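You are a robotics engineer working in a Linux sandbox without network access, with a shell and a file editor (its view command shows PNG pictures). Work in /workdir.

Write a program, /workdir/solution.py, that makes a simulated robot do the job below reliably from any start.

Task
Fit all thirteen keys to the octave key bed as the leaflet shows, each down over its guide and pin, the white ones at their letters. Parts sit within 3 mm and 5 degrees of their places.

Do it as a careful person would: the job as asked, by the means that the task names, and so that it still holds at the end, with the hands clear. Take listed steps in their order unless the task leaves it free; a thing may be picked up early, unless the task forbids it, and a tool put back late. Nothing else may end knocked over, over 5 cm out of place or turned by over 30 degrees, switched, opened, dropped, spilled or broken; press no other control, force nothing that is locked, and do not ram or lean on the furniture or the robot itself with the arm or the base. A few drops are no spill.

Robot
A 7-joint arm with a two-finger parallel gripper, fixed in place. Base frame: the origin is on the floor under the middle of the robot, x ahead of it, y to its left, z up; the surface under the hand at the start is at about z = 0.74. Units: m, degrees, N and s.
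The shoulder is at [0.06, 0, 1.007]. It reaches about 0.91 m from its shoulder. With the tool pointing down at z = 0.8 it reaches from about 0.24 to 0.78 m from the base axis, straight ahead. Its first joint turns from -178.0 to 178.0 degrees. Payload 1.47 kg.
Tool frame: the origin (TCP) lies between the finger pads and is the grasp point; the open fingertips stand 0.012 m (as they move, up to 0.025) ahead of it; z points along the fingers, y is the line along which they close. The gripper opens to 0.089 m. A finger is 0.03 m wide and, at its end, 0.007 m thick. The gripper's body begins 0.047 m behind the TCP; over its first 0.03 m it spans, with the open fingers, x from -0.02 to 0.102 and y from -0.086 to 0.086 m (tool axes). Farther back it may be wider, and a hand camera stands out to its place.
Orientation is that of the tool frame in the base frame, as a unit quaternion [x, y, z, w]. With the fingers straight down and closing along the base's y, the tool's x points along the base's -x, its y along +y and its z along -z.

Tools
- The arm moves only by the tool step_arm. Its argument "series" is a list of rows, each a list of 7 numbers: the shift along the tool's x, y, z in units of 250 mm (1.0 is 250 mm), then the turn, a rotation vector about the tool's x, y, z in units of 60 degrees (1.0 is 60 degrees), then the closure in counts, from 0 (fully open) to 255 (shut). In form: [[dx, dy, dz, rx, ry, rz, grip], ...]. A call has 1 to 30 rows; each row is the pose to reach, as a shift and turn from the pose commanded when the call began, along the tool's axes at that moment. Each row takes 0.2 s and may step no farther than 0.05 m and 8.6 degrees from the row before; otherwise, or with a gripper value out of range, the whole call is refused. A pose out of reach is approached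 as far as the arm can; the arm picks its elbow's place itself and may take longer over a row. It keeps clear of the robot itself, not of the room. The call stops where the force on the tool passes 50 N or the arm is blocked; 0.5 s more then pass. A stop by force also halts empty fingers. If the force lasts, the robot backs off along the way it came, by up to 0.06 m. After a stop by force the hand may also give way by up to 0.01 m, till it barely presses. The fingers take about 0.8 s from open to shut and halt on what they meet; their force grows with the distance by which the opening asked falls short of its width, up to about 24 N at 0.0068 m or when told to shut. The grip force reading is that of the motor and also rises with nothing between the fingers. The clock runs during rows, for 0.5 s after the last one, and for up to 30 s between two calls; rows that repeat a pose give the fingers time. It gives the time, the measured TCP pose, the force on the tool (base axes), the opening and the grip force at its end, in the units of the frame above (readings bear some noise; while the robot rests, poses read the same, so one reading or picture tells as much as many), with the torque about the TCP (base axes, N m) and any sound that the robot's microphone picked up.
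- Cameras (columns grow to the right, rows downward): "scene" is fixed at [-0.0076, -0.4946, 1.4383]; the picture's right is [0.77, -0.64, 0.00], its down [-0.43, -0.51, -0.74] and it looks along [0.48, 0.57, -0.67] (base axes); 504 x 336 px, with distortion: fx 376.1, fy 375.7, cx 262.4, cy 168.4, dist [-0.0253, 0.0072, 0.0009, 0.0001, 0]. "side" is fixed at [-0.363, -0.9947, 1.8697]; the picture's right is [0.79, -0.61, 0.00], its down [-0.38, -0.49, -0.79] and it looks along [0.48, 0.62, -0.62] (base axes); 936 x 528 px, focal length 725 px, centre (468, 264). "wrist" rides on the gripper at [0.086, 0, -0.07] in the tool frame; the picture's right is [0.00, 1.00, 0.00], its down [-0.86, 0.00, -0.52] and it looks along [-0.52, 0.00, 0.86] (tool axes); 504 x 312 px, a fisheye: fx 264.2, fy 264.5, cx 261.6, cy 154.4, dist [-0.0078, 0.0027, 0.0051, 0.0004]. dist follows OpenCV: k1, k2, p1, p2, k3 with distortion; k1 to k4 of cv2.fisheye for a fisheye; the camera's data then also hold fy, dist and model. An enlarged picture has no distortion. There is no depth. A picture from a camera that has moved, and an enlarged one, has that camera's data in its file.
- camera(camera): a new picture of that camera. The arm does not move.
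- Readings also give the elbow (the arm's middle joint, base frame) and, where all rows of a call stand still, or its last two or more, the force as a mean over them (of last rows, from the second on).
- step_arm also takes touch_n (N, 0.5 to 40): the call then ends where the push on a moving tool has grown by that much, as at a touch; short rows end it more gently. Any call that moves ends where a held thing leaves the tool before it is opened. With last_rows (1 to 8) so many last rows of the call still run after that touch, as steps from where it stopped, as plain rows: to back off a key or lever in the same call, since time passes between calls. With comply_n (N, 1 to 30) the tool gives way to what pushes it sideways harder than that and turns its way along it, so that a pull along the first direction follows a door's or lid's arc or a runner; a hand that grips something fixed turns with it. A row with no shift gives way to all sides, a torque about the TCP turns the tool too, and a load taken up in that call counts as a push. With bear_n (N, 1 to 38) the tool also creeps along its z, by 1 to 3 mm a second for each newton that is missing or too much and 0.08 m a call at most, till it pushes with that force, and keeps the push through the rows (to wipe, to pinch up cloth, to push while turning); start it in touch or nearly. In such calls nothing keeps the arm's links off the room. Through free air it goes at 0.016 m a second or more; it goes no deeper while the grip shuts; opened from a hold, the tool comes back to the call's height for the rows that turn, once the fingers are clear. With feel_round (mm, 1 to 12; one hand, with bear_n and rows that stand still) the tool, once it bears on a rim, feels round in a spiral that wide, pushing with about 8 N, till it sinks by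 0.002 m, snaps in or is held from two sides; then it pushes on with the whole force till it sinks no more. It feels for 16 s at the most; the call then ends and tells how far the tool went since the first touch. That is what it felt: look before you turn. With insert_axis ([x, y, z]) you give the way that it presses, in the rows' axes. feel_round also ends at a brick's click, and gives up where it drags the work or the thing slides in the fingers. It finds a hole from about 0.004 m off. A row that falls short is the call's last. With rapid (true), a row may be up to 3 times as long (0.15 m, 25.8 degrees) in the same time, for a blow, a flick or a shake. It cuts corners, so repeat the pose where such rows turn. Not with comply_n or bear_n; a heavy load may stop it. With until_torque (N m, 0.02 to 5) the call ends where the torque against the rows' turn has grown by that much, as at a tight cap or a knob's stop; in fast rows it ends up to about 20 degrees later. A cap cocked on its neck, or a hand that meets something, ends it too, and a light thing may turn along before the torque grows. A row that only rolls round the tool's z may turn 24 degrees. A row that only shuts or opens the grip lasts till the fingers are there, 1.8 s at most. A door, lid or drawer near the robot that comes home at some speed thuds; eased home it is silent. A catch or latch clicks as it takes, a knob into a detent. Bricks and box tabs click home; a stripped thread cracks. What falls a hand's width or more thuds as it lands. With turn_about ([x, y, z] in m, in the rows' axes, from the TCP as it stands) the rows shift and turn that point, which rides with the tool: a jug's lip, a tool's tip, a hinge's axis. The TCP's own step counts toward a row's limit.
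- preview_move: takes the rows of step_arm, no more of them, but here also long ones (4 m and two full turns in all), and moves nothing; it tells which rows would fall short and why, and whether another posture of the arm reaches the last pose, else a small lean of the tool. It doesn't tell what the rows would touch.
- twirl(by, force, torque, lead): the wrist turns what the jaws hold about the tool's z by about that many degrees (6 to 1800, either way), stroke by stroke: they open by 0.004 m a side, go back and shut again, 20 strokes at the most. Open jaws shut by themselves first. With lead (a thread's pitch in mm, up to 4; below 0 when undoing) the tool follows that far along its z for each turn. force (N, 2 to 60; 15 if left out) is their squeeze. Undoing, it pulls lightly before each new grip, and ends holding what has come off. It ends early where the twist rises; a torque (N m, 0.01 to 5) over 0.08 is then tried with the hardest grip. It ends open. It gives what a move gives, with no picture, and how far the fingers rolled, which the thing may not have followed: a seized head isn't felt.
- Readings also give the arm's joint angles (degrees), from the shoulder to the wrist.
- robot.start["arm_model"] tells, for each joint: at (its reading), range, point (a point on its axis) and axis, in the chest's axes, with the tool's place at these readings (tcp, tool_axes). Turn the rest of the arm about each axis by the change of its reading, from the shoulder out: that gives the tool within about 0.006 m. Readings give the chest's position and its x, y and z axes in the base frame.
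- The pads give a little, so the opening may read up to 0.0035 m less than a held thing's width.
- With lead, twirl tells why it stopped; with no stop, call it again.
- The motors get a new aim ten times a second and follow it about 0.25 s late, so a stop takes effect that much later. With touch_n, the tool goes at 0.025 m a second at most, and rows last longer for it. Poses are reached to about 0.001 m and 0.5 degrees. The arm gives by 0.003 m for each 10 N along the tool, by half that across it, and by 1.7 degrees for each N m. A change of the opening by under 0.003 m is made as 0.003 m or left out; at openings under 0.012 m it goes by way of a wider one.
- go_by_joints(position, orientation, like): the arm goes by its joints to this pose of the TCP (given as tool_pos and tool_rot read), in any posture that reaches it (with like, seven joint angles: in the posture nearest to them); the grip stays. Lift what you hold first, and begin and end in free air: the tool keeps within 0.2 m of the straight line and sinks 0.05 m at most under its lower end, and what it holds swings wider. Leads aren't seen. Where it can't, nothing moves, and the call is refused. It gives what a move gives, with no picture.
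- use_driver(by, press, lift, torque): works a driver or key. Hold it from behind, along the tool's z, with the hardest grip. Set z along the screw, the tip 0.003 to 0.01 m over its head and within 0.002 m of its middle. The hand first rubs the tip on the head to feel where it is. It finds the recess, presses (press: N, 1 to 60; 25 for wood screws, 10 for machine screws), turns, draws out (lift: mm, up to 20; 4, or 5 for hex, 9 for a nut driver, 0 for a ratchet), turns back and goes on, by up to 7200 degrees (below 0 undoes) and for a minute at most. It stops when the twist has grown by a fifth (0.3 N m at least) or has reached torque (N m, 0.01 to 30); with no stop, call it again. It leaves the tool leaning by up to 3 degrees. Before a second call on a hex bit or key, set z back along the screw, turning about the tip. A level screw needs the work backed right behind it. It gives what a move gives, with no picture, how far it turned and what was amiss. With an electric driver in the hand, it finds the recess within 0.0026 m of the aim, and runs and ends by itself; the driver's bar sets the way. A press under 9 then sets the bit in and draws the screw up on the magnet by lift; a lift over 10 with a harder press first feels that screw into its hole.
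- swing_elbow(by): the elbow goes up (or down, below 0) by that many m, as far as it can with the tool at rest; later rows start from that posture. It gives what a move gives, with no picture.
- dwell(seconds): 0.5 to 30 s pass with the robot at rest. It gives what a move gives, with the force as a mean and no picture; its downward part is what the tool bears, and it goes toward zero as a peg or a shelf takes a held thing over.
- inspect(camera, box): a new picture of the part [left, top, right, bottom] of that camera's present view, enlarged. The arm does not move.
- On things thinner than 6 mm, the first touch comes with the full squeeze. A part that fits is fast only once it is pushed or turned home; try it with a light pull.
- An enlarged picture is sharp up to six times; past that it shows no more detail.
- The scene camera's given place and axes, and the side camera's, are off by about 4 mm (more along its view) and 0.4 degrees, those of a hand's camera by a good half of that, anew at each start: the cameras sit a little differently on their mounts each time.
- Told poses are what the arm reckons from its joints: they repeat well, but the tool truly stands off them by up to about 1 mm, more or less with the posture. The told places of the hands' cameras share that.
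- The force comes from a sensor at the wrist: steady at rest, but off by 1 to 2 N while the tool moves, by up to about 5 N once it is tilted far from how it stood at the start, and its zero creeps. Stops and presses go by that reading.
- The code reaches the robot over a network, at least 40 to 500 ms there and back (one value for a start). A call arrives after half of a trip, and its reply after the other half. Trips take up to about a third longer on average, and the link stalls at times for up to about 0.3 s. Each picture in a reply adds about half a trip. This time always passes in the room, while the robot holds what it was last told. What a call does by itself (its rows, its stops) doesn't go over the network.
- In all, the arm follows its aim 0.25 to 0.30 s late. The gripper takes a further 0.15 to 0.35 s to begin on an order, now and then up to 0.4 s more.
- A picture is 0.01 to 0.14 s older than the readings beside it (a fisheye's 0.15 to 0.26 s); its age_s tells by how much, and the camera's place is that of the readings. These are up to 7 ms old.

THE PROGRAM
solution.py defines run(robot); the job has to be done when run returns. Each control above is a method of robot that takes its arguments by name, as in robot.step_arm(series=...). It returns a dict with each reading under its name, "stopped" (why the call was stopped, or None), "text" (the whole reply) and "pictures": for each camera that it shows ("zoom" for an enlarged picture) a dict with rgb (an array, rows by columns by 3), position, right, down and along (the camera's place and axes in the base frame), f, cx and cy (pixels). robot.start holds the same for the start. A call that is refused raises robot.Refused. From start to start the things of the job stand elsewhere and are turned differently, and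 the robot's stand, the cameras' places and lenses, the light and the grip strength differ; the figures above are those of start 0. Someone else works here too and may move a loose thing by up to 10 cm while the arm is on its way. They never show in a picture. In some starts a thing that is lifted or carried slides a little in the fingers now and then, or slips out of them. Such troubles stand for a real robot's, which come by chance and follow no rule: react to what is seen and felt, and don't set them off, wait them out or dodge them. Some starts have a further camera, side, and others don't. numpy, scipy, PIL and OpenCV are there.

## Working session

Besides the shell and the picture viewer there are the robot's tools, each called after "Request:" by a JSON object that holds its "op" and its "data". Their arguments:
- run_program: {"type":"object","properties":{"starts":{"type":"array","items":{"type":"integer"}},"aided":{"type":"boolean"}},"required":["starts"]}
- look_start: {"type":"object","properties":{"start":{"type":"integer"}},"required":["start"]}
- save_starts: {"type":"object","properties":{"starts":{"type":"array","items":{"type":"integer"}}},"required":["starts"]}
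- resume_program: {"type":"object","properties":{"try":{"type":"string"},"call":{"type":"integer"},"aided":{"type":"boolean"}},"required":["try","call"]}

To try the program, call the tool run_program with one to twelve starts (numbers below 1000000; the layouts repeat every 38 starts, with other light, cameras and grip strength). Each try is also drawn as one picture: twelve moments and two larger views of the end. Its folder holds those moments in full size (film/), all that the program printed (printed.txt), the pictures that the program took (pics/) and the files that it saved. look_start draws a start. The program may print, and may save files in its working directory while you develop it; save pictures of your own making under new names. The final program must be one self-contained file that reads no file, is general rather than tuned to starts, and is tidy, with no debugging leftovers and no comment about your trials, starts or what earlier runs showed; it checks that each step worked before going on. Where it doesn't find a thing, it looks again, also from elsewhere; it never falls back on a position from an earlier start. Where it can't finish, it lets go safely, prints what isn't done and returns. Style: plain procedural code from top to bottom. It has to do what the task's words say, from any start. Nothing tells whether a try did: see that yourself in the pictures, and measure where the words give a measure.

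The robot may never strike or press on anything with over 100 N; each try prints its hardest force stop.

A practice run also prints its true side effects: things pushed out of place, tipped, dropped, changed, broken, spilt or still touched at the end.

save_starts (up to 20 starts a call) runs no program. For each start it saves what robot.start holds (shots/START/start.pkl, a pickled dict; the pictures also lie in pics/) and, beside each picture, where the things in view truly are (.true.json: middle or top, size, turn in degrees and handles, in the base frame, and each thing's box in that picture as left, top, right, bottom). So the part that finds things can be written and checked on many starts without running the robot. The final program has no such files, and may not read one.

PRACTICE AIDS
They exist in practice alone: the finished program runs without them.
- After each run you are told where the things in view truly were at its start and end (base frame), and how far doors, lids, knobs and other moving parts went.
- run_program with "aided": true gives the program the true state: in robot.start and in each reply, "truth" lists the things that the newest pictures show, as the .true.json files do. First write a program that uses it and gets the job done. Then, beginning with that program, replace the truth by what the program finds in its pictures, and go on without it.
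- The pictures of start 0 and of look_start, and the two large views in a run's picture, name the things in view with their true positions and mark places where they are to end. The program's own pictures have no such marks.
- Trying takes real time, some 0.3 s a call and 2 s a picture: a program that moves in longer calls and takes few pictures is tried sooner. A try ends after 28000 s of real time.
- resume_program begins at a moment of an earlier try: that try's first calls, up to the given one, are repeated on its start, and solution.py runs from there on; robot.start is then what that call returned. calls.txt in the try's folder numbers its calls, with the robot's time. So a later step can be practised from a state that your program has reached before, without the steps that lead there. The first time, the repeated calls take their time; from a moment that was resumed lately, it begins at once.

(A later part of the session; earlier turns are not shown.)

Request:
{"op": "run_program", "data": {"starts": [73,74,75,76,77,78,79,80,81,82,83,84]}}

```text
start 73: the program ran to its end; ended at 678 s after 453 calls; force stops 0; side effects: none; picture: runs/039_start73/film.png
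truly, at the start (base frame, m): octave key bed middle [0.462, 0.152, 0.762], turned -90.0 degrees; low c note key middle [0.367, -0.014, 0.75], turned -103.0 degrees; d note key middle [0.375, 0.317, 0.75], turned -91.0 degrees; e note key middle [0.598, -0.003, 0.75], turned -88.0 degrees; f note key middle [0.369, -0.196, 0.75], turned -111.0 degrees; g note key middle [0.55, 0.303, 0.75], turned -81.0 degrees; a note key middle [0.561, -0.156, 0.75], turned -88.0 degrees; b note key middle [0.49, 0.431, 0.75], turned -65.0 degrees; high c note key middle [0.789, 0.357, 0.75], turned -89.0 degrees; sharp key middle [0.514, 0.354, 0.755], turned -93.0 degrees; sharp key middle [0.343, 0.373, 0.755], turned -100.0 degrees; sharp key middle [0.571, -0.099, 0.755], turned 88.0 degrees; sharp key middle [0.74, -0.19, 0.755], turned 92.0 degrees; sharp key middle [0.444, -0.101, 0.755], turned 87.0 degrees; key module leaflet middle [0.822, 0.073, 0.873], turned -86.0 degrees
truly, at the end (base frame, m): octave key bed middle [0.462, 0.152, 0.762], turned -90.0 degrees; low c note key middle [0.448, 0.234, 0.77], turned -90.0 degrees; d note key middle [0.448, 0.211, 0.77], turned -89.0 degrees; e note key middle [0.448, 0.187, 0.77], turned -90.0 degrees; f note key middle [0.448, 0.164, 0.77], turned -90.0 degrees; g note key middle [0.449, 0.14, 0.77], turned -90.0 degrees; a note key middle [0.449, 0.116, 0.77], turned -90.0 degrees; b note key middle [0.449, 0.093, 0.77], turned -90.0 degrees; high c note key middle [0.449, 0.069, 0.77], turned -90.0 degrees; sharp key middle [0.474, 0.129, 0.775], turned -90.0 degrees; sharp key middle [0.473, 0.197, 0.775], turned -90.0 degrees; sharp key middle [0.474, 0.155, 0.775], turned -90.0 degrees; sharp key middle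 [0.474, 0.101, 0.775], turned -90.0 degrees; sharp key middle [0.473, 0.225, 0.775], turned -90.0 degrees
truly, parts that move: notebook cover turns from 0 (shut) to 178 (open) degrees: -0 at the start, -0 to -0 on the way, -0 at the end

start 74: the program ran to its end; ended at 656 s after 422 calls; force stops 0; side effects: none; picture: runs/039_start74/film.png
truly, at the start (base frame, m): octave key bed middle [0.445, 0.418, 0.762], turned -43.0 degrees; low c note key middle [0.33, 0.283, 0.75], turned -123.0 degrees; d note key middle [0.227, 0.426, 0.75], turned -54.0 degrees; e note key middle [0.544, 0.268, 0.75], turned -44.0 degrees; f note key middle [0.577, 0.122, 0.75], turned -20.0 degrees; g note key middle [0.362, 0.611, 0.75], turned -44.0 degrees; a note key middle [0.672, 0.272, 0.75], turned -40.0 degrees; b note key middle [0.123, 0.524, 0.75], turned 103.0 degrees; high c note key middle [0.254, 0.671, 0.75], turned -79.0 degrees; sharp key middle [0.385, 0.557, 0.755], turned -43.0 degrees; sharp key middle [0.247, 0.527, 0.755], turned -43.0 degrees; sharp key middle [0.622, 0.285, 0.755], turned -48.0 degrees; sharp key middle [0.727, 0.213, 0.755], turned 90.0 degrees; sharp key middle [0.483, 0.123, 0.755], turned -45.0 degrees
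truly, at the end (base frame, m): octave key bed middle [0.445, 0.418, 0.762], turned -43.0 degrees; low c note key middle [0.376, 0.465, 0.77], turned -44.0 degrees; d note key middle [0.393, 0.448, 0.77], turned -44.0 degrees; e note key middle [0.41, 0.432, 0.77], turned -43.0 degrees; f note key middle [0.427, 0.416, 0.77], turned -44.0 degrees; g note key middle [0.444, 0.4, 0.77], turned -44.0 degrees; a note key middle [0.461, 0.384, 0.77], turned -44.0 degrees; b note key middle [0.479, 0.367, 0.77], turned -43.0 degrees; high c note key middle [0.496, 0.351, 0.77], turned -43.0 degrees; sharp key middle [0.4, 0.476, 0.775], turned -43.0 degrees; sharp key middle [0.489, 0.391, 0.775], turned -43.0 degrees; sharp key middle [0.47, 0.41, 0.775], turned -43.0 degrees; sharp key middle [0.42, 0.457, 0.775], turned -44.0 degrees; sharp key middle [0.451, 0.428, 0.775], turned -44.0 degrees; key module leaflet middle [0.709, 0.556, 0.873], turned -40.0 degrees
truly, parts that move: notebook cover turns from 0 (shut) to 178 (open) degrees: -0 at the start, -0 to -0 on the way, -0 at the end

start 75: the program ran to its end; ended at 733 s after 421 calls; force stops 0; side effects: none; picture: runs/039_start75/film.png
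truly, at the start (base frame, m): octave key bed middle [0.435, 0.157, 0.762], turned 1.0 degrees; low c note key middle [0.303, -0.024, 0.75], turned -84.0 degrees; d note key middle [0.337, 0.307, 0.75], turned -85.0 degrees; e note key middle [0.513, -0.023, 0.75], turned -98.0 degrees; f note key middle [0.377, -0.202, 0.75], turned -100.0 degrees; g note key middle [0.515, 0.305, 0.75], turned -89.0 degrees; a note key middle [0.56, -0.148, 0.75], turned 82.0 degrees; b note key middle [0.275, 0.449, 0.75], turned 33.0 degrees; high c note key middle [0.632, 0.419, 0.75], turned -66.0 degrees; sharp key middle [0.545, 0.351, 0.755], turned 88.0 degrees; sharp key middle [0.407, 0.382, 0.755], turned -98.0 degrees; sharp key middle [0.502, -0.089, 0.755], turned -76.0 degrees; sharp key middle [0.65, -0.197, 0.755], turned 92.0 degrees; sharp key middle [0.369, -0.104, 0.755], turned -59.0 degrees; key module leaflet middle [0.764, 0.053, 0.873], turned -92.0 degrees
truly, at the end (base frame, m): octave key bed middle [0.435, 0.157, 0.762], turned 1.0 degrees; low c note key middle [0.352, 0.141, 0.77], turned 2.0 degrees; d note key middle [0.376, 0.141, 0.77], turned 1.0 degrees; e note key middle [0.4, 0.142, 0.77], turned 2.0 degrees; f note key middle [0.423, 0.142, 0.77], turned 1.0 degrees; g note key middle [0.447, 0.143, 0.77], turned 1.0 degrees; a note key middle [0.47, 0.144, 0.77], turned 1.0 degrees; b note key middle [0.494, 0.144, 0.77], turned 1.0 degrees; high c note key middle [0.518, 0.145, 0.77], turned 2.0 degrees; sharp key middle [0.485, 0.169, 0.775], turned 1.0 degrees; sharp key middle [0.361, 0.166, 0.775], turned 1.0 degrees; sharp key middle [0.431, 0.167, 0.775], turned 1.0 degrees; sharp key middle [0.39, 0.167, 0.775], turned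 1.0 degrees; sharp key middle [0.458, 0.168, 0.775], turned 1.0 degrees; key module leaflet middle [0.764, 0.053, 0.873], turned -92.0 degrees
truly, parts that move: notebook cover turns from 0 (shut) to 178 (open) degrees: -0 at the start, -0 to -0 on the way, -0 at the end

start 76: the program ran to its end; ended at 800 s after 450 calls; force stops 0; side effects: none; picture: runs/039_start76/film.png
truly, at the start (base frame, m): octave key bed middle [0.432, 0.077, 0.762], turned -79.0 degrees; low c note key middle [0.343, -0.092, 0.75], turned -86.0 degrees; d note key middle [0.311, 0.262, 0.75], turned -90.0 degrees; e note key middle [0.518, -0.089, 0.75], turned -86.0 degrees; f note key middle [0.301, -0.189, 0.75], turned 93.0 degrees; g note key middle [0.498, 0.248, 0.75], turned -85.0 degrees; a note key middle [0.531, -0.187, 0.75], turned -86.0 degrees; b note key middle [0.338, 0.399, 0.75], turned -142.0 degrees; high c note key middle [0.504, 0.414, 0.75], turned -122.0 degrees; sharp key middle [0.501, 0.32, 0.755], turned -65.0 degrees; sharp key middle [0.359, 0.302, 0.755], turned -97.0 degrees; sharp key middle [0.549, -0.146, 0.755], turned -94.0 degrees; sharp key middle [0.541, -0.254, 0.755], turned -77.0 degrees; sharp key middle [0.35, -0.143, 0.755], turned -82.0 degrees
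truly, at the end (base frame, m): octave key bed middle [0.432, 0.077, 0.762], turned -79.0 degrees; low c note key middle [0.402, 0.155, 0.77], turned -79.0 degrees; d note key middle [0.407, 0.132, 0.77], turned -79.0 degrees; e note key middle [0.411, 0.109, 0.77], turned -78.0 degrees; f note key middle [0.416, 0.086, 0.77], turned -79.0 degrees; g note key middle [0.421, 0.063, 0.77], turned -79.0 degrees; a note key middle [0.425, 0.04, 0.77], turned -79.0 degrees; b note key middle [0.43, 0.017, 0.77], turned -79.0 degrees; high c note key middle [0.435, -0.006, 0.77], turned -79.0 degrees; sharp key middle [0.442, 0.083, 0.775], turned -79.0 degrees; sharp key middle [0.428, 0.151, 0.775], turned -79.0 degrees; sharp key middle [0.453, 0.03, 0.775], turned -79.0 degrees; sharp key middle [0.434, 0.123, 0.775], turned -79.0 degrees; sharp key middle [0.448, 0.056, 0.775], turned -79.0 degrees; key module leaflet middle [0.731, 0.073, 0.873], turned -90.0 degrees
truly, parts that move: notebook cover turns from 0 (shut) to 178 (open) degrees: -0 at the start, -0 to -0 on the way, -0 at the end

start 77: the program ran to its end; ended at 616 s after 418 calls; force stops 0; side effects: none; picture: runs/039_start77/film.png
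truly, at the start (base frame, m): octave key bed middle [0.326, 0.423, 0.762], turned -52.0 degrees; low c note key middle [0.375, 0.235, 0.75], turned -49.0 degrees; d note key middle [0.12, 0.441, 0.75], turned -46.0 degrees; e note key middle [0.51, 0.384, 0.75], turned -45.0 degrees; f note key middle [0.444, 0.122, 0.75], turned 152.0 degrees; g note key middle [0.269, 0.629, 0.75], turned 135.0 degrees; a note key middle [0.558, 0.265, 0.75], turned 137.0 degrees; b note key middle [0.067, 0.638, 0.75], turned -37.0 degrees; high c note key middle [0.187, 0.764, 0.75], turned 68.0 degrees; sharp key middle [0.145, 0.644, 0.755], turned -52.0 degrees; sharp key middle [0.067, 0.518, 0.755], turned 137.0 degrees; sharp key middle [0.525, 0.33, 0.755], turned -47.0 degrees; sharp key middle [0.687, 0.337, 0.755], turned -77.0 degrees; sharp key middle [0.416, 0.206, 0.755], turned 147.0 degrees
truly, at the end (base frame, m): octave key bed middle [0.326, 0.423, 0.762], turned -52.0 degrees; low c note key middle [0.264, 0.479, 0.77], turned -52.0 degrees; d note key middle [0.279, 0.461, 0.77], turned -52.0 degrees; e note key middle [0.293, 0.442, 0.77], turned -52.0 degrees; f note key middle [0.307, 0.424, 0.77], turned -53.0 degrees; g note key middle [0.322, 0.405, 0.77], turned -53.0 degrees; a note key middle [0.336, 0.386, 0.77], turned -52.0 degrees; b note key middle [0.35, 0.367, 0.77], turned -52.0 degrees; high c note key middle [0.365, 0.348, 0.77], turned -53.0 degrees; sharp key middle [0.29, 0.488, 0.775], turned -52.0 degrees; sharp key middle [0.366, 0.389, 0.775], turned -53.0 degrees; sharp key middle [0.332, 0.432, 0.775], turned -52.0 degrees; sharp key middle [0.348, 0.411, 0.775], turned -53.0 degrees; sharp key middle [0.307, 0.464, 0.775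], turned -52.0 degrees; key module leaflet middle [0.58, 0.637, 0.873], turned -46.0 degrees
truly, parts that move: notebook cover turns from 0 (shut) to 178 (open) degrees: -0 at the start, -0 to -0 on the way, -0 at the end

start 78: the program ran to its end; ended at 751 s after 436 calls; force stops 0; side effects: none; picture: runs/039_start78/film.png
truly, at the start (base frame, m): octave key bed middle [0.43, 0.409, 0.762], turned 139.0 degrees; low c note key middle [0.343, 0.215, 0.75], turned 13.0 degrees; d note key middle [0.22, 0.328, 0.75], turned -124.0 degrees; e note key middle [0.556, 0.301, 0.75], turned -49.0 degrees; f note key middle [0.539, 0.13, 0.75], turned -42.0 degrees; g note key middle [0.279, 0.476, 0.75], turned -38.0 degrees; a note key middle [0.664, 0.262, 0.75], turned -52.0 degrees; b note key middle [0.121, 0.5, 0.75], turned 140.0 degrees; high c note key middle [0.235, 0.689, 0.75], turned -25.0 degrees; sharp key middle [0.323, 0.632, 0.755], turned -41.0 degrees; sharp key middle [0.145, 0.447, 0.755], turned -39.0 degrees; sharp key middle [0.629, 0.312, 0.755], turned -51.0 degrees; sharp key middle [0.616, 0.106, 0.755], turned -20.0 degrees; sharp key middle [0.432, 0.112, 0.755], turned -26.0 degrees
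truly, at the end (base frame, m): octave key bed middle [0.43, 0.409, 0.762], turned 139.0 degrees; low c note key middle [0.501, 0.365, 0.77], turned 139.0 degrees; d note key middle [0.484, 0.38, 0.77], turned 139.0 degrees; e note key middle [0.466, 0.396, 0.77], turned 139.0 degrees; f note key middle [0.448, 0.412, 0.77], turned 139.0 degrees; g note key middle [0.43, 0.427, 0.77], turned 138.0 degrees; a note key middle [0.413, 0.442, 0.77], turned 139.0 degrees; b note key middle [0.395, 0.458, 0.77], turned 139.0 degrees; high c note key middle [0.377, 0.474, 0.77], turned 138.0 degrees; sharp key middle [0.405, 0.416, 0.775], turned 139.0 degrees; sharp key middle [0.385, 0.434, 0.775], turned 138.0 degrees; sharp key middle [0.425, 0.398, 0.775], turned 138.0 degrees; sharp key middle [0.477, 0.353, 0.775], turned 138.0 degrees; sharp key middle [0.456, 0.371, 0.775], turned 138.0 degrees; key module leaflet middle [0.595, 0.625, 0.873], turned -39.0 degrees
truly, parts that move: notebook cover turns from 0 (shut) to 178 (open) degrees: -0 at the start, -0 to -0 on the way, -0 at the end

start 79: the program ran to its end; ended at 612 s after 419 calls; force stops 0; side effects: none; picture: runs/039_start79/film.png
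truly, at the start (base frame, m): octave key bed middle [0.311, 0.434, 0.762], turned -47.0 degrees; low c note key middle [0.341, 0.249, 0.75], turned -46.0 degrees; d note key middle [0.123, 0.47, 0.75], turned -38.0 degrees; e note key middle [0.474, 0.358, 0.75], turned -32.0 degrees; f note key middle [0.462, 0.139, 0.75], turned -28.0 degrees; g note key middle [0.278, 0.635, 0.75], turned -37.0 degrees; a note key middle [0.58, 0.301, 0.75], turned -42.0 degrees; b note key middle [0.039, 0.618, 0.75], turned 179.0 degrees; high c note key middle [0.175, 0.743, 0.75], turned -53.0 degrees; sharp key middle [0.21, 0.661, 0.755], turned -57.0 degrees; sharp key middle [0.105, 0.551, 0.755], turned -42.0 degrees; sharp key middle [0.586, 0.387, 0.755], turned -39.0 degrees; sharp key middle [0.629, 0.239, 0.755], turned -57.0 degrees; sharp key middle [0.409, 0.222, 0.755], turned -27.0 degrees
truly, at the end (base frame, m): octave key bed middle [0.311, 0.434, 0.762], turned -47.0 degrees; low c note key middle [0.245, 0.485, 0.77], turned -47.0 degrees; d note key middle [0.261, 0.468, 0.77], turned -47.0 degrees; e note key middle [0.277, 0.451, 0.77], turned -47.0 degrees; f note key middle [0.293, 0.433, 0.77], turned -47.0 degrees; g note key middle [0.309, 0.416, 0.77], turned -47.0 degrees; a note key middle [0.325, 0.399, 0.77], turned -47.0 degrees; b note key middle [0.342, 0.382, 0.77], turned -47.0 degrees; high c note key middle [0.358, 0.365, 0.77], turned -47.0 degrees; sharp key middle [0.269, 0.495, 0.775], turned -47.0 degrees; sharp key middle [0.317, 0.445, 0.775], turned -47.0 degrees; sharp key middle [0.335, 0.425, 0.775], turned -47.0 degrees; sharp key middle [0.289, 0.475, 0.775], turned -47.0 degrees; sharp key middle [0.354, 0.405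, 0.775], turned -47.0 degrees; key module leaflet middle [0.481, 0.747, 0.873], turned -54.0 degrees
truly, parts that move: notebook cover turns from 0 (shut) to 178 (open) degrees: -0 at the start, -0 to -0 on the way, -0 at the end

start 80: the program ran to its end; ended at 522 s after 384 calls; force stops 0; side effects: none; picture: runs/039_start80/film.png
truly, at the start (base frame, m): octave key bed middle [0.415, 0.412, 0.762], turned -51.0 degrees; low c note key middle [0.351, 0.134, 0.75], turned -136.0 degrees; d note key middle [0.237, 0.289, 0.75], turned 58.0 degrees; e note key middle [0.541, 0.292, 0.75], turned -61.0 degrees; f note key middle [0.549, 0.107, 0.75], turned -14.0 degrees; g note key middle [0.288, 0.504, 0.75], turned -44.0 degrees; a note key middle [0.65, 0.269, 0.75], turned -45.0 degrees; b note key middle [0.083, 0.486, 0.75], turned -42.0 degrees; high c note key middle [0.23, 0.657, 0.75], turned -12.0 degrees; sharp key middle [0.276, 0.546, 0.755], turned -42.0 degrees; sharp key middle [0.146, 0.416, 0.755], turned -71.0 degrees; sharp key middle [0.593, 0.264, 0.755], turned -46.0 degrees; sharp key middle [0.669, 0.216, 0.755], turned -29.0 degrees; sharp key middle [0.427, 0.189, 0.755], turned -46.0 degrees
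truly, at the end (base frame, m): octave key bed middle [0.415, 0.412, 0.762], turned -51.0 degrees; low c note key middle [0.352, 0.467, 0.77], turned -51.0 degrees; d note key middle [0.367, 0.449, 0.77], turned -51.0 degrees; e note key middle [0.382, 0.431, 0.77], turned -51.0 degrees; f note key middle [0.397, 0.412, 0.77], turned -51.0 degrees; g note key middle [0.412, 0.394, 0.77], turned -51.0 degrees; a note key middle [0.427, 0.376, 0.77], turned -51.0 degrees; b note key middle [0.442, 0.357, 0.77], turned -51.0 degrees; high c note key middle [0.456, 0.34, 0.77], turned -51.0 degrees; sharp key middle [0.422, 0.422, 0.775], turned -51.0 degrees; sharp key middle [0.377, 0.476, 0.775], turned -51.0 degrees; sharp key middle [0.438, 0.401, 0.775], turned -51.0 degrees; sharp key middle [0.395, 0.454, 0.775], turned -51.0 degrees; sharp key middle [0.455, 0.38, 0.775], turned -51.0 degrees; key module leaflet middle [0.553, 0.67, 0.873], turned -34.0 degrees
truly, parts that move: notebook cover turns from 0 (shut) to 178 (open) degrees: -0 at the start, -0 to -0 on the way, -0 at the end

start 81: the program ran to its end; ended at 663 s after 425 calls; force stops 0; side effects: none; picture: runs/039_start81/film.png
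truly, at the start (base frame, m): octave key bed middle [0.498, 0.022, 0.762], turned -88.0 degrees; low c note key middle [0.308, -0.1, 0.75], turned 180.0 degrees; d note key middle [0.322, 0.071, 0.75], turned -173.0 degrees; e note key middle [0.557, -0.132, 0.75], turned -100.0 degrees; f note key middle [0.371, -0.246, 0.75], turned -95.0 degrees; g note key middle [0.491, 0.213, 0.75], turned -91.0 degrees; a note key middle [0.565, -0.236, 0.75], turned -83.0 degrees; b note key middle [0.428, 0.342, 0.75], turned -92.0 degrees; high c note key middle [0.637, 0.305, 0.75], turned -86.0 degrees; sharp key middle [0.549, 0.26, 0.755], turned -95.0 degrees; sharp key middle [0.345, 0.277, 0.755], turned 127.0 degrees; sharp key middle [0.578, -0.189, 0.755], turned -95.0 degrees; sharp key middle [0.64, -0.306, 0.755], turned -116.0 degrees; sharp key middle [0.359, -0.201, 0.755], turned -90.0 degrees; key module leaflet middle [0.812, 0.014, 0.873], turned -81.0 degrees
truly, at the end (base frame, m): octave key bed middle [0.498, 0.022, 0.762], turned -88.0 degrees; low c note key middle [0.481, 0.104, 0.77], turned -88.0 degrees; d note key middle [0.482, 0.081, 0.77], turned -88.0 degrees; e note key middle [0.482, 0.057, 0.77], turned -88.0 degrees; f note key middle [0.483, 0.033, 0.77], turned -88.0 degrees; g note key middle [0.484, 0.009, 0.77], turned -88.0 degrees; a note key middle [0.485, -0.014, 0.77], turned -88.0 degrees; b note key middle [0.486, -0.038, 0.77], turned -88.0 degrees; high c note key middle [0.487, -0.061, 0.77], turned -88.0 degrees; sharp key middle [0.51, -0.001, 0.775], turned -88.0 degrees; sharp key middle [0.507, 0.067, 0.775], turned -88.0 degrees; sharp key middle [0.51, -0.028, 0.775], turned -87.0 degrees; sharp key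 middle [0.506, 0.096, 0.775], turned -88.0 degrees; sharp key middle [0.509, 0.026, 0.775], turned -88.0 degrees; key module leaflet middle [0.812, 0.014, 0.873], turned -81.0 degrees
truly, parts that move: notebook cover turns from 0 (shut) to 178 (open) degrees: -0 at the start, -0 to -0 on the way, -0 at the end

start 82: the program ran to its end; ended at 713 s after 412 calls; force stops 0; side effects: none; picture: runs/039_start82/film.png
truly, at the start (base frame, m): octave key bed middle [0.456, 0.022, 0.762], turned -10.0 degrees; low c note key middle [0.388, -0.148, 0.75], turned -90.0 degrees; d note key middle [0.396, 0.215, 0.75], turned -90.0 degrees; e note key middle [0.581, -0.141, 0.75], turned -84.0 degrees; f note key middle [0.403, -0.255, 0.75], turned -110.0 degrees; g note key middle [0.572, 0.199, 0.75], turned -83.0 degrees; a note key middle [0.579, -0.241, 0.75], turned 94.0 degrees; b note key middle [0.372, 0.33, 0.75], turned 81.0 degrees; high c note key middle [0.73, 0.324, 0.75], turned -76.0 degrees; sharp key middle [0.569, 0.29, 0.755], turned 61.0 degrees; sharp key middle [0.38, 0.26, 0.755], turned -96.0 degrees; sharp key middle [0.601, -0.192, 0.755], turned -94.0 degrees; sharp key middle [0.639, -0.317, 0.755], turned -113.0 degrees; sharp key middle [0.373, -0.195, 0.755], turned -90.0 degrees; key module leaflet middle [0.788, -0.012, 0.873], turned -87.0 degrees
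truly, at the end (base frame, m): octave key bed middle [0.456, 0.022, 0.762], turned -10.0 degrees; low c note key middle [0.372, 0.023, 0.77], turned -10.0 degrees; d note key middle [0.396, 0.019, 0.77], turned -10.0 degrees; e note key middle [0.419, 0.015, 0.77], turned -10.0 degrees; f note key middle [0.442, 0.011, 0.77], turned -10.0 degrees; g note key middle [0.466, 0.007, 0.77], turned -10.0 degrees; a note key middle [0.489, 0.003, 0.77], turned -10.0 degrees; b note key middle [0.512, -0.001, 0.77], turned -10.0 degrees; high c note key middle [0.535, -0.005, 0.77], turned -10.0 degrees; sharp key middle [0.508, 0.025, 0.775], turned -10.0 degrees; sharp key middle [0.454, 0.034, 0.775], turned -9.0 degrees; sharp key middle [0.414, 0.041, 0.775], turned -10.0 degrees; sharp key middle [0.481, 0.03, 0.775], turned -10.0 degrees; sharp key middle [0.386, 0.046, 0.775], turned -9.0 degrees; key module leaflet middle [0.788, -0.012, 0.873], turned -87.0 degrees
truly, parts that move: notebook cover turns from 0 (shut) to 178 (open) degrees: -0 at the start, -0 to -0 on the way, -0 at the end

start 83: the program ran to its end; ended at 765 s after 409 calls; force stops 0; side effects: none; picture: runs/039_start83/film.png
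truly, at the start (base frame, m): octave key bed middle [0.339, 0.405, 0.762], turned -41.0 degrees; low c note key middle [0.395, 0.21, 0.75], turned -36.0 degrees; d note key middle [0.162, 0.446, 0.75], turned -46.0 degrees; e note key middle [0.514, 0.355, 0.75], turned 135.0 degrees; f note key middle [0.551, 0.149, 0.75], turned 20.0 degrees; g note key middle [0.282, 0.579, 0.75], turned -42.0 degrees; a note key middle [0.628, 0.275, 0.75], turned -45.0 degrees; b note key middle [0.026, 0.481, 0.75], turned 55.0 degrees; high c note key middle [0.211, 0.709, 0.75], turned -28.0 degrees; sharp key middle [0.269, 0.659, 0.755], turned -57.0 degrees; sharp key middle [0.133, 0.552, 0.755], turned 103.0 degrees; sharp key middle [0.567, 0.307, 0.755], turned 175.0 degrees; sharp key middle [0.715, 0.261, 0.755], turned 157.0 degrees; sharp key middle [0.441, 0.176, 0.755], turned -44.0 degrees; key module leaflet middle [0.547, 0.633, 0.873], turned -49.0 degrees
truly, at the end (base frame, m): octave key bed middle [0.339, 0.405, 0.762], turned -41.0 degrees; low c note key middle [0.267, 0.449, 0.77], turned -41.0 degrees; d note key middle [0.285, 0.434, 0.77], turned -41.0 degrees; e note key middle [0.303, 0.418, 0.77], turned -41.0 degrees; f note key middle [0.321, 0.403, 0.77], turned -41.0 degrees; g note key middle [0.339, 0.387, 0.77], turned -41.0 degrees; a note key middle [0.357, 0.371, 0.77], turned -41.0 degrees; b note key middle [0.374, 0.356, 0.77], turned -41.0 degrees; high c note key middle [0.392, 0.341, 0.77], turned -41.0 degrees; sharp key middle [0.364, 0.398, 0.775], turned -41.0 degrees; sharp key middle [0.291, 0.461, 0.775], turned -41.0 degrees; sharp key middle [0.312, 0.443, 0.775], turned -41.0 degrees; sharp key middle [0.343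, 0.416, 0.775], turned -41.0 degrees; sharp key middle [0.385, 0.38, 0.775], turned -41.0 degrees; key module leaflet middle [0.547, 0.633, 0.873], turned -49.0 degrees
truly, parts that move: notebook cover turns from 0 (shut) to 178 (open) degrees: -0 at the start, -0 to -0 on the way, -0 at the end

start 84: the program ran to its end; ended at 633 s after 404 calls; force stops 0; side effects: none; picture: runs/039_start84/film.png
truly, at the start (base frame, m): octave key bed middle [0.355, 0.482, 0.762], turned 130.0 degrees; low c note key middle [0.288, 0.28, 0.75], turned 72.0 degrees; d note key middle [0.096, 0.464, 0.75], turned -47.0 degrees; e note key middle [0.456, 0.352, 0.75], turned -44.0 degrees; f note key middle [0.48, 0.118, 0.75], turned 157.0 degrees; g note key middle [0.253, 0.632, 0.75], turned -44.0 degrees; a note key middle [0.606, 0.333, 0.75], turned -41.0 degrees; b note key middle [0.032, 0.61, 0.75], turned 111.0 degrees; high c note key middle [0.181, 0.728, 0.75], turned -48.0 degrees; sharp key middle [0.18, 0.638, 0.755], turned -32.0 degrees; sharp key middle [0.053, 0.484, 0.755], turned -42.0 degrees; sharp key middle [0.511, 0.326, 0.755], turned -71.0 degrees; sharp key middle [0.628, 0.25, 0.755], turned -69.0 degrees; sharp key middle [0.38, 0.209, 0.755], turned -27.0 degrees
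truly, at the end (base frame, m): octave key bed middle [0.355, 0.482, 0.762], turned 130.0 degrees; low c note key middle [0.419, 0.428, 0.77], turned 130.0 degrees; d note key middle [0.404, 0.446, 0.77], turned 130.0 degrees; e note key middle [0.389, 0.464, 0.77], turned 130.0 degrees; f note key middle [0.373, 0.482, 0.77], turned 130.0 degrees; g note key middle [0.358, 0.5, 0.77], turned 130.0 degrees; a note key middle [0.343, 0.518, 0.77], turned 130.0 degrees; b note key middle [0.328, 0.536, 0.77], turned 130.0 degrees; high c note key middle [0.312, 0.554, 0.77], turned 131.0 degrees; sharp key middle [0.314, 0.513, 0.775], turned 131.0 degrees; sharp key middle [0.349, 0.472, 0.775], turned 130.0 degrees; sharp key middle [0.394, 0.419, 0.775], turned 130.0 degrees; sharp key middle [0.376, 0.44, 0.775], turned 130.0 degrees; sharp key middle [0.331, 0.493, 0.775], turned 130.0 degrees; key module leaflet middle [0.588, 0.637, 0.873], turned -47.0 degrees
truly, parts that move: notebook cover turns from 0 (shut) to 178 (open) degrees: -0 at the start, -0 to -0 on the way, -0 at the end
```

```bash
cd /workdir && cp solution.py tmp/final_039.py && ls runs/039_start73 && for s in 73 74 75 76 77 78 79 80 81 82 83 84; do echo "== $s"; cat runs/039_start$s/printed.txt; done; head -40 runs/039_start73/calls.txt | cut -c1-220
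```

```text
calls.txt
film
film.png
pics
printed.txt
solution.py
== 73
== 74
== 75
== 76
== 77
== 78
== 79
== 80
== 81
== 82
== 83
== 84
1 1.7 s step_arm
2 3.6 s go_by_joints
3 9.5 s step_arm
4 11.3 s step_arm
5 11.4 s inspect
6 14.3 s go_by_joints
7 16.3 s step_arm
8 17.6 s step_arm
9 17.7 s camera
10 19.3 s go_by_joints
11 21.8 s step_arm
12 21.9 s camera
13 24.9 s go_by_joints
14 27.1 s step_arm
15 27.2 s inspect
16 28.9 s go_by_joints
17 31.9 s step_arm
18 33.8 s step_arm
19 33.9 s inspect
20 35.7 s go_by_joints
21 39.8 s step_arm
22 39.9 s inspect
23 41.6 s go_by_joints
24 43.7 s step_arm
25 43.8 s inspect
26 46.0 s step_arm
27 46.1 s inspect
28 48.1 s go_by_joints
29 52.2 s step_arm
30 52.3 s inspect
31 54.1 s go_by_joints
32 56.8 s step_arm
33 56.9 s inspect
34 60.0 s step_arm
35 61.4 s go_by_joints
36 63.6 s step_arm
37 63.7 s inspect
38 67.2 s step_arm
39 68.9 s step_arm
40 69.0 s inspect
```

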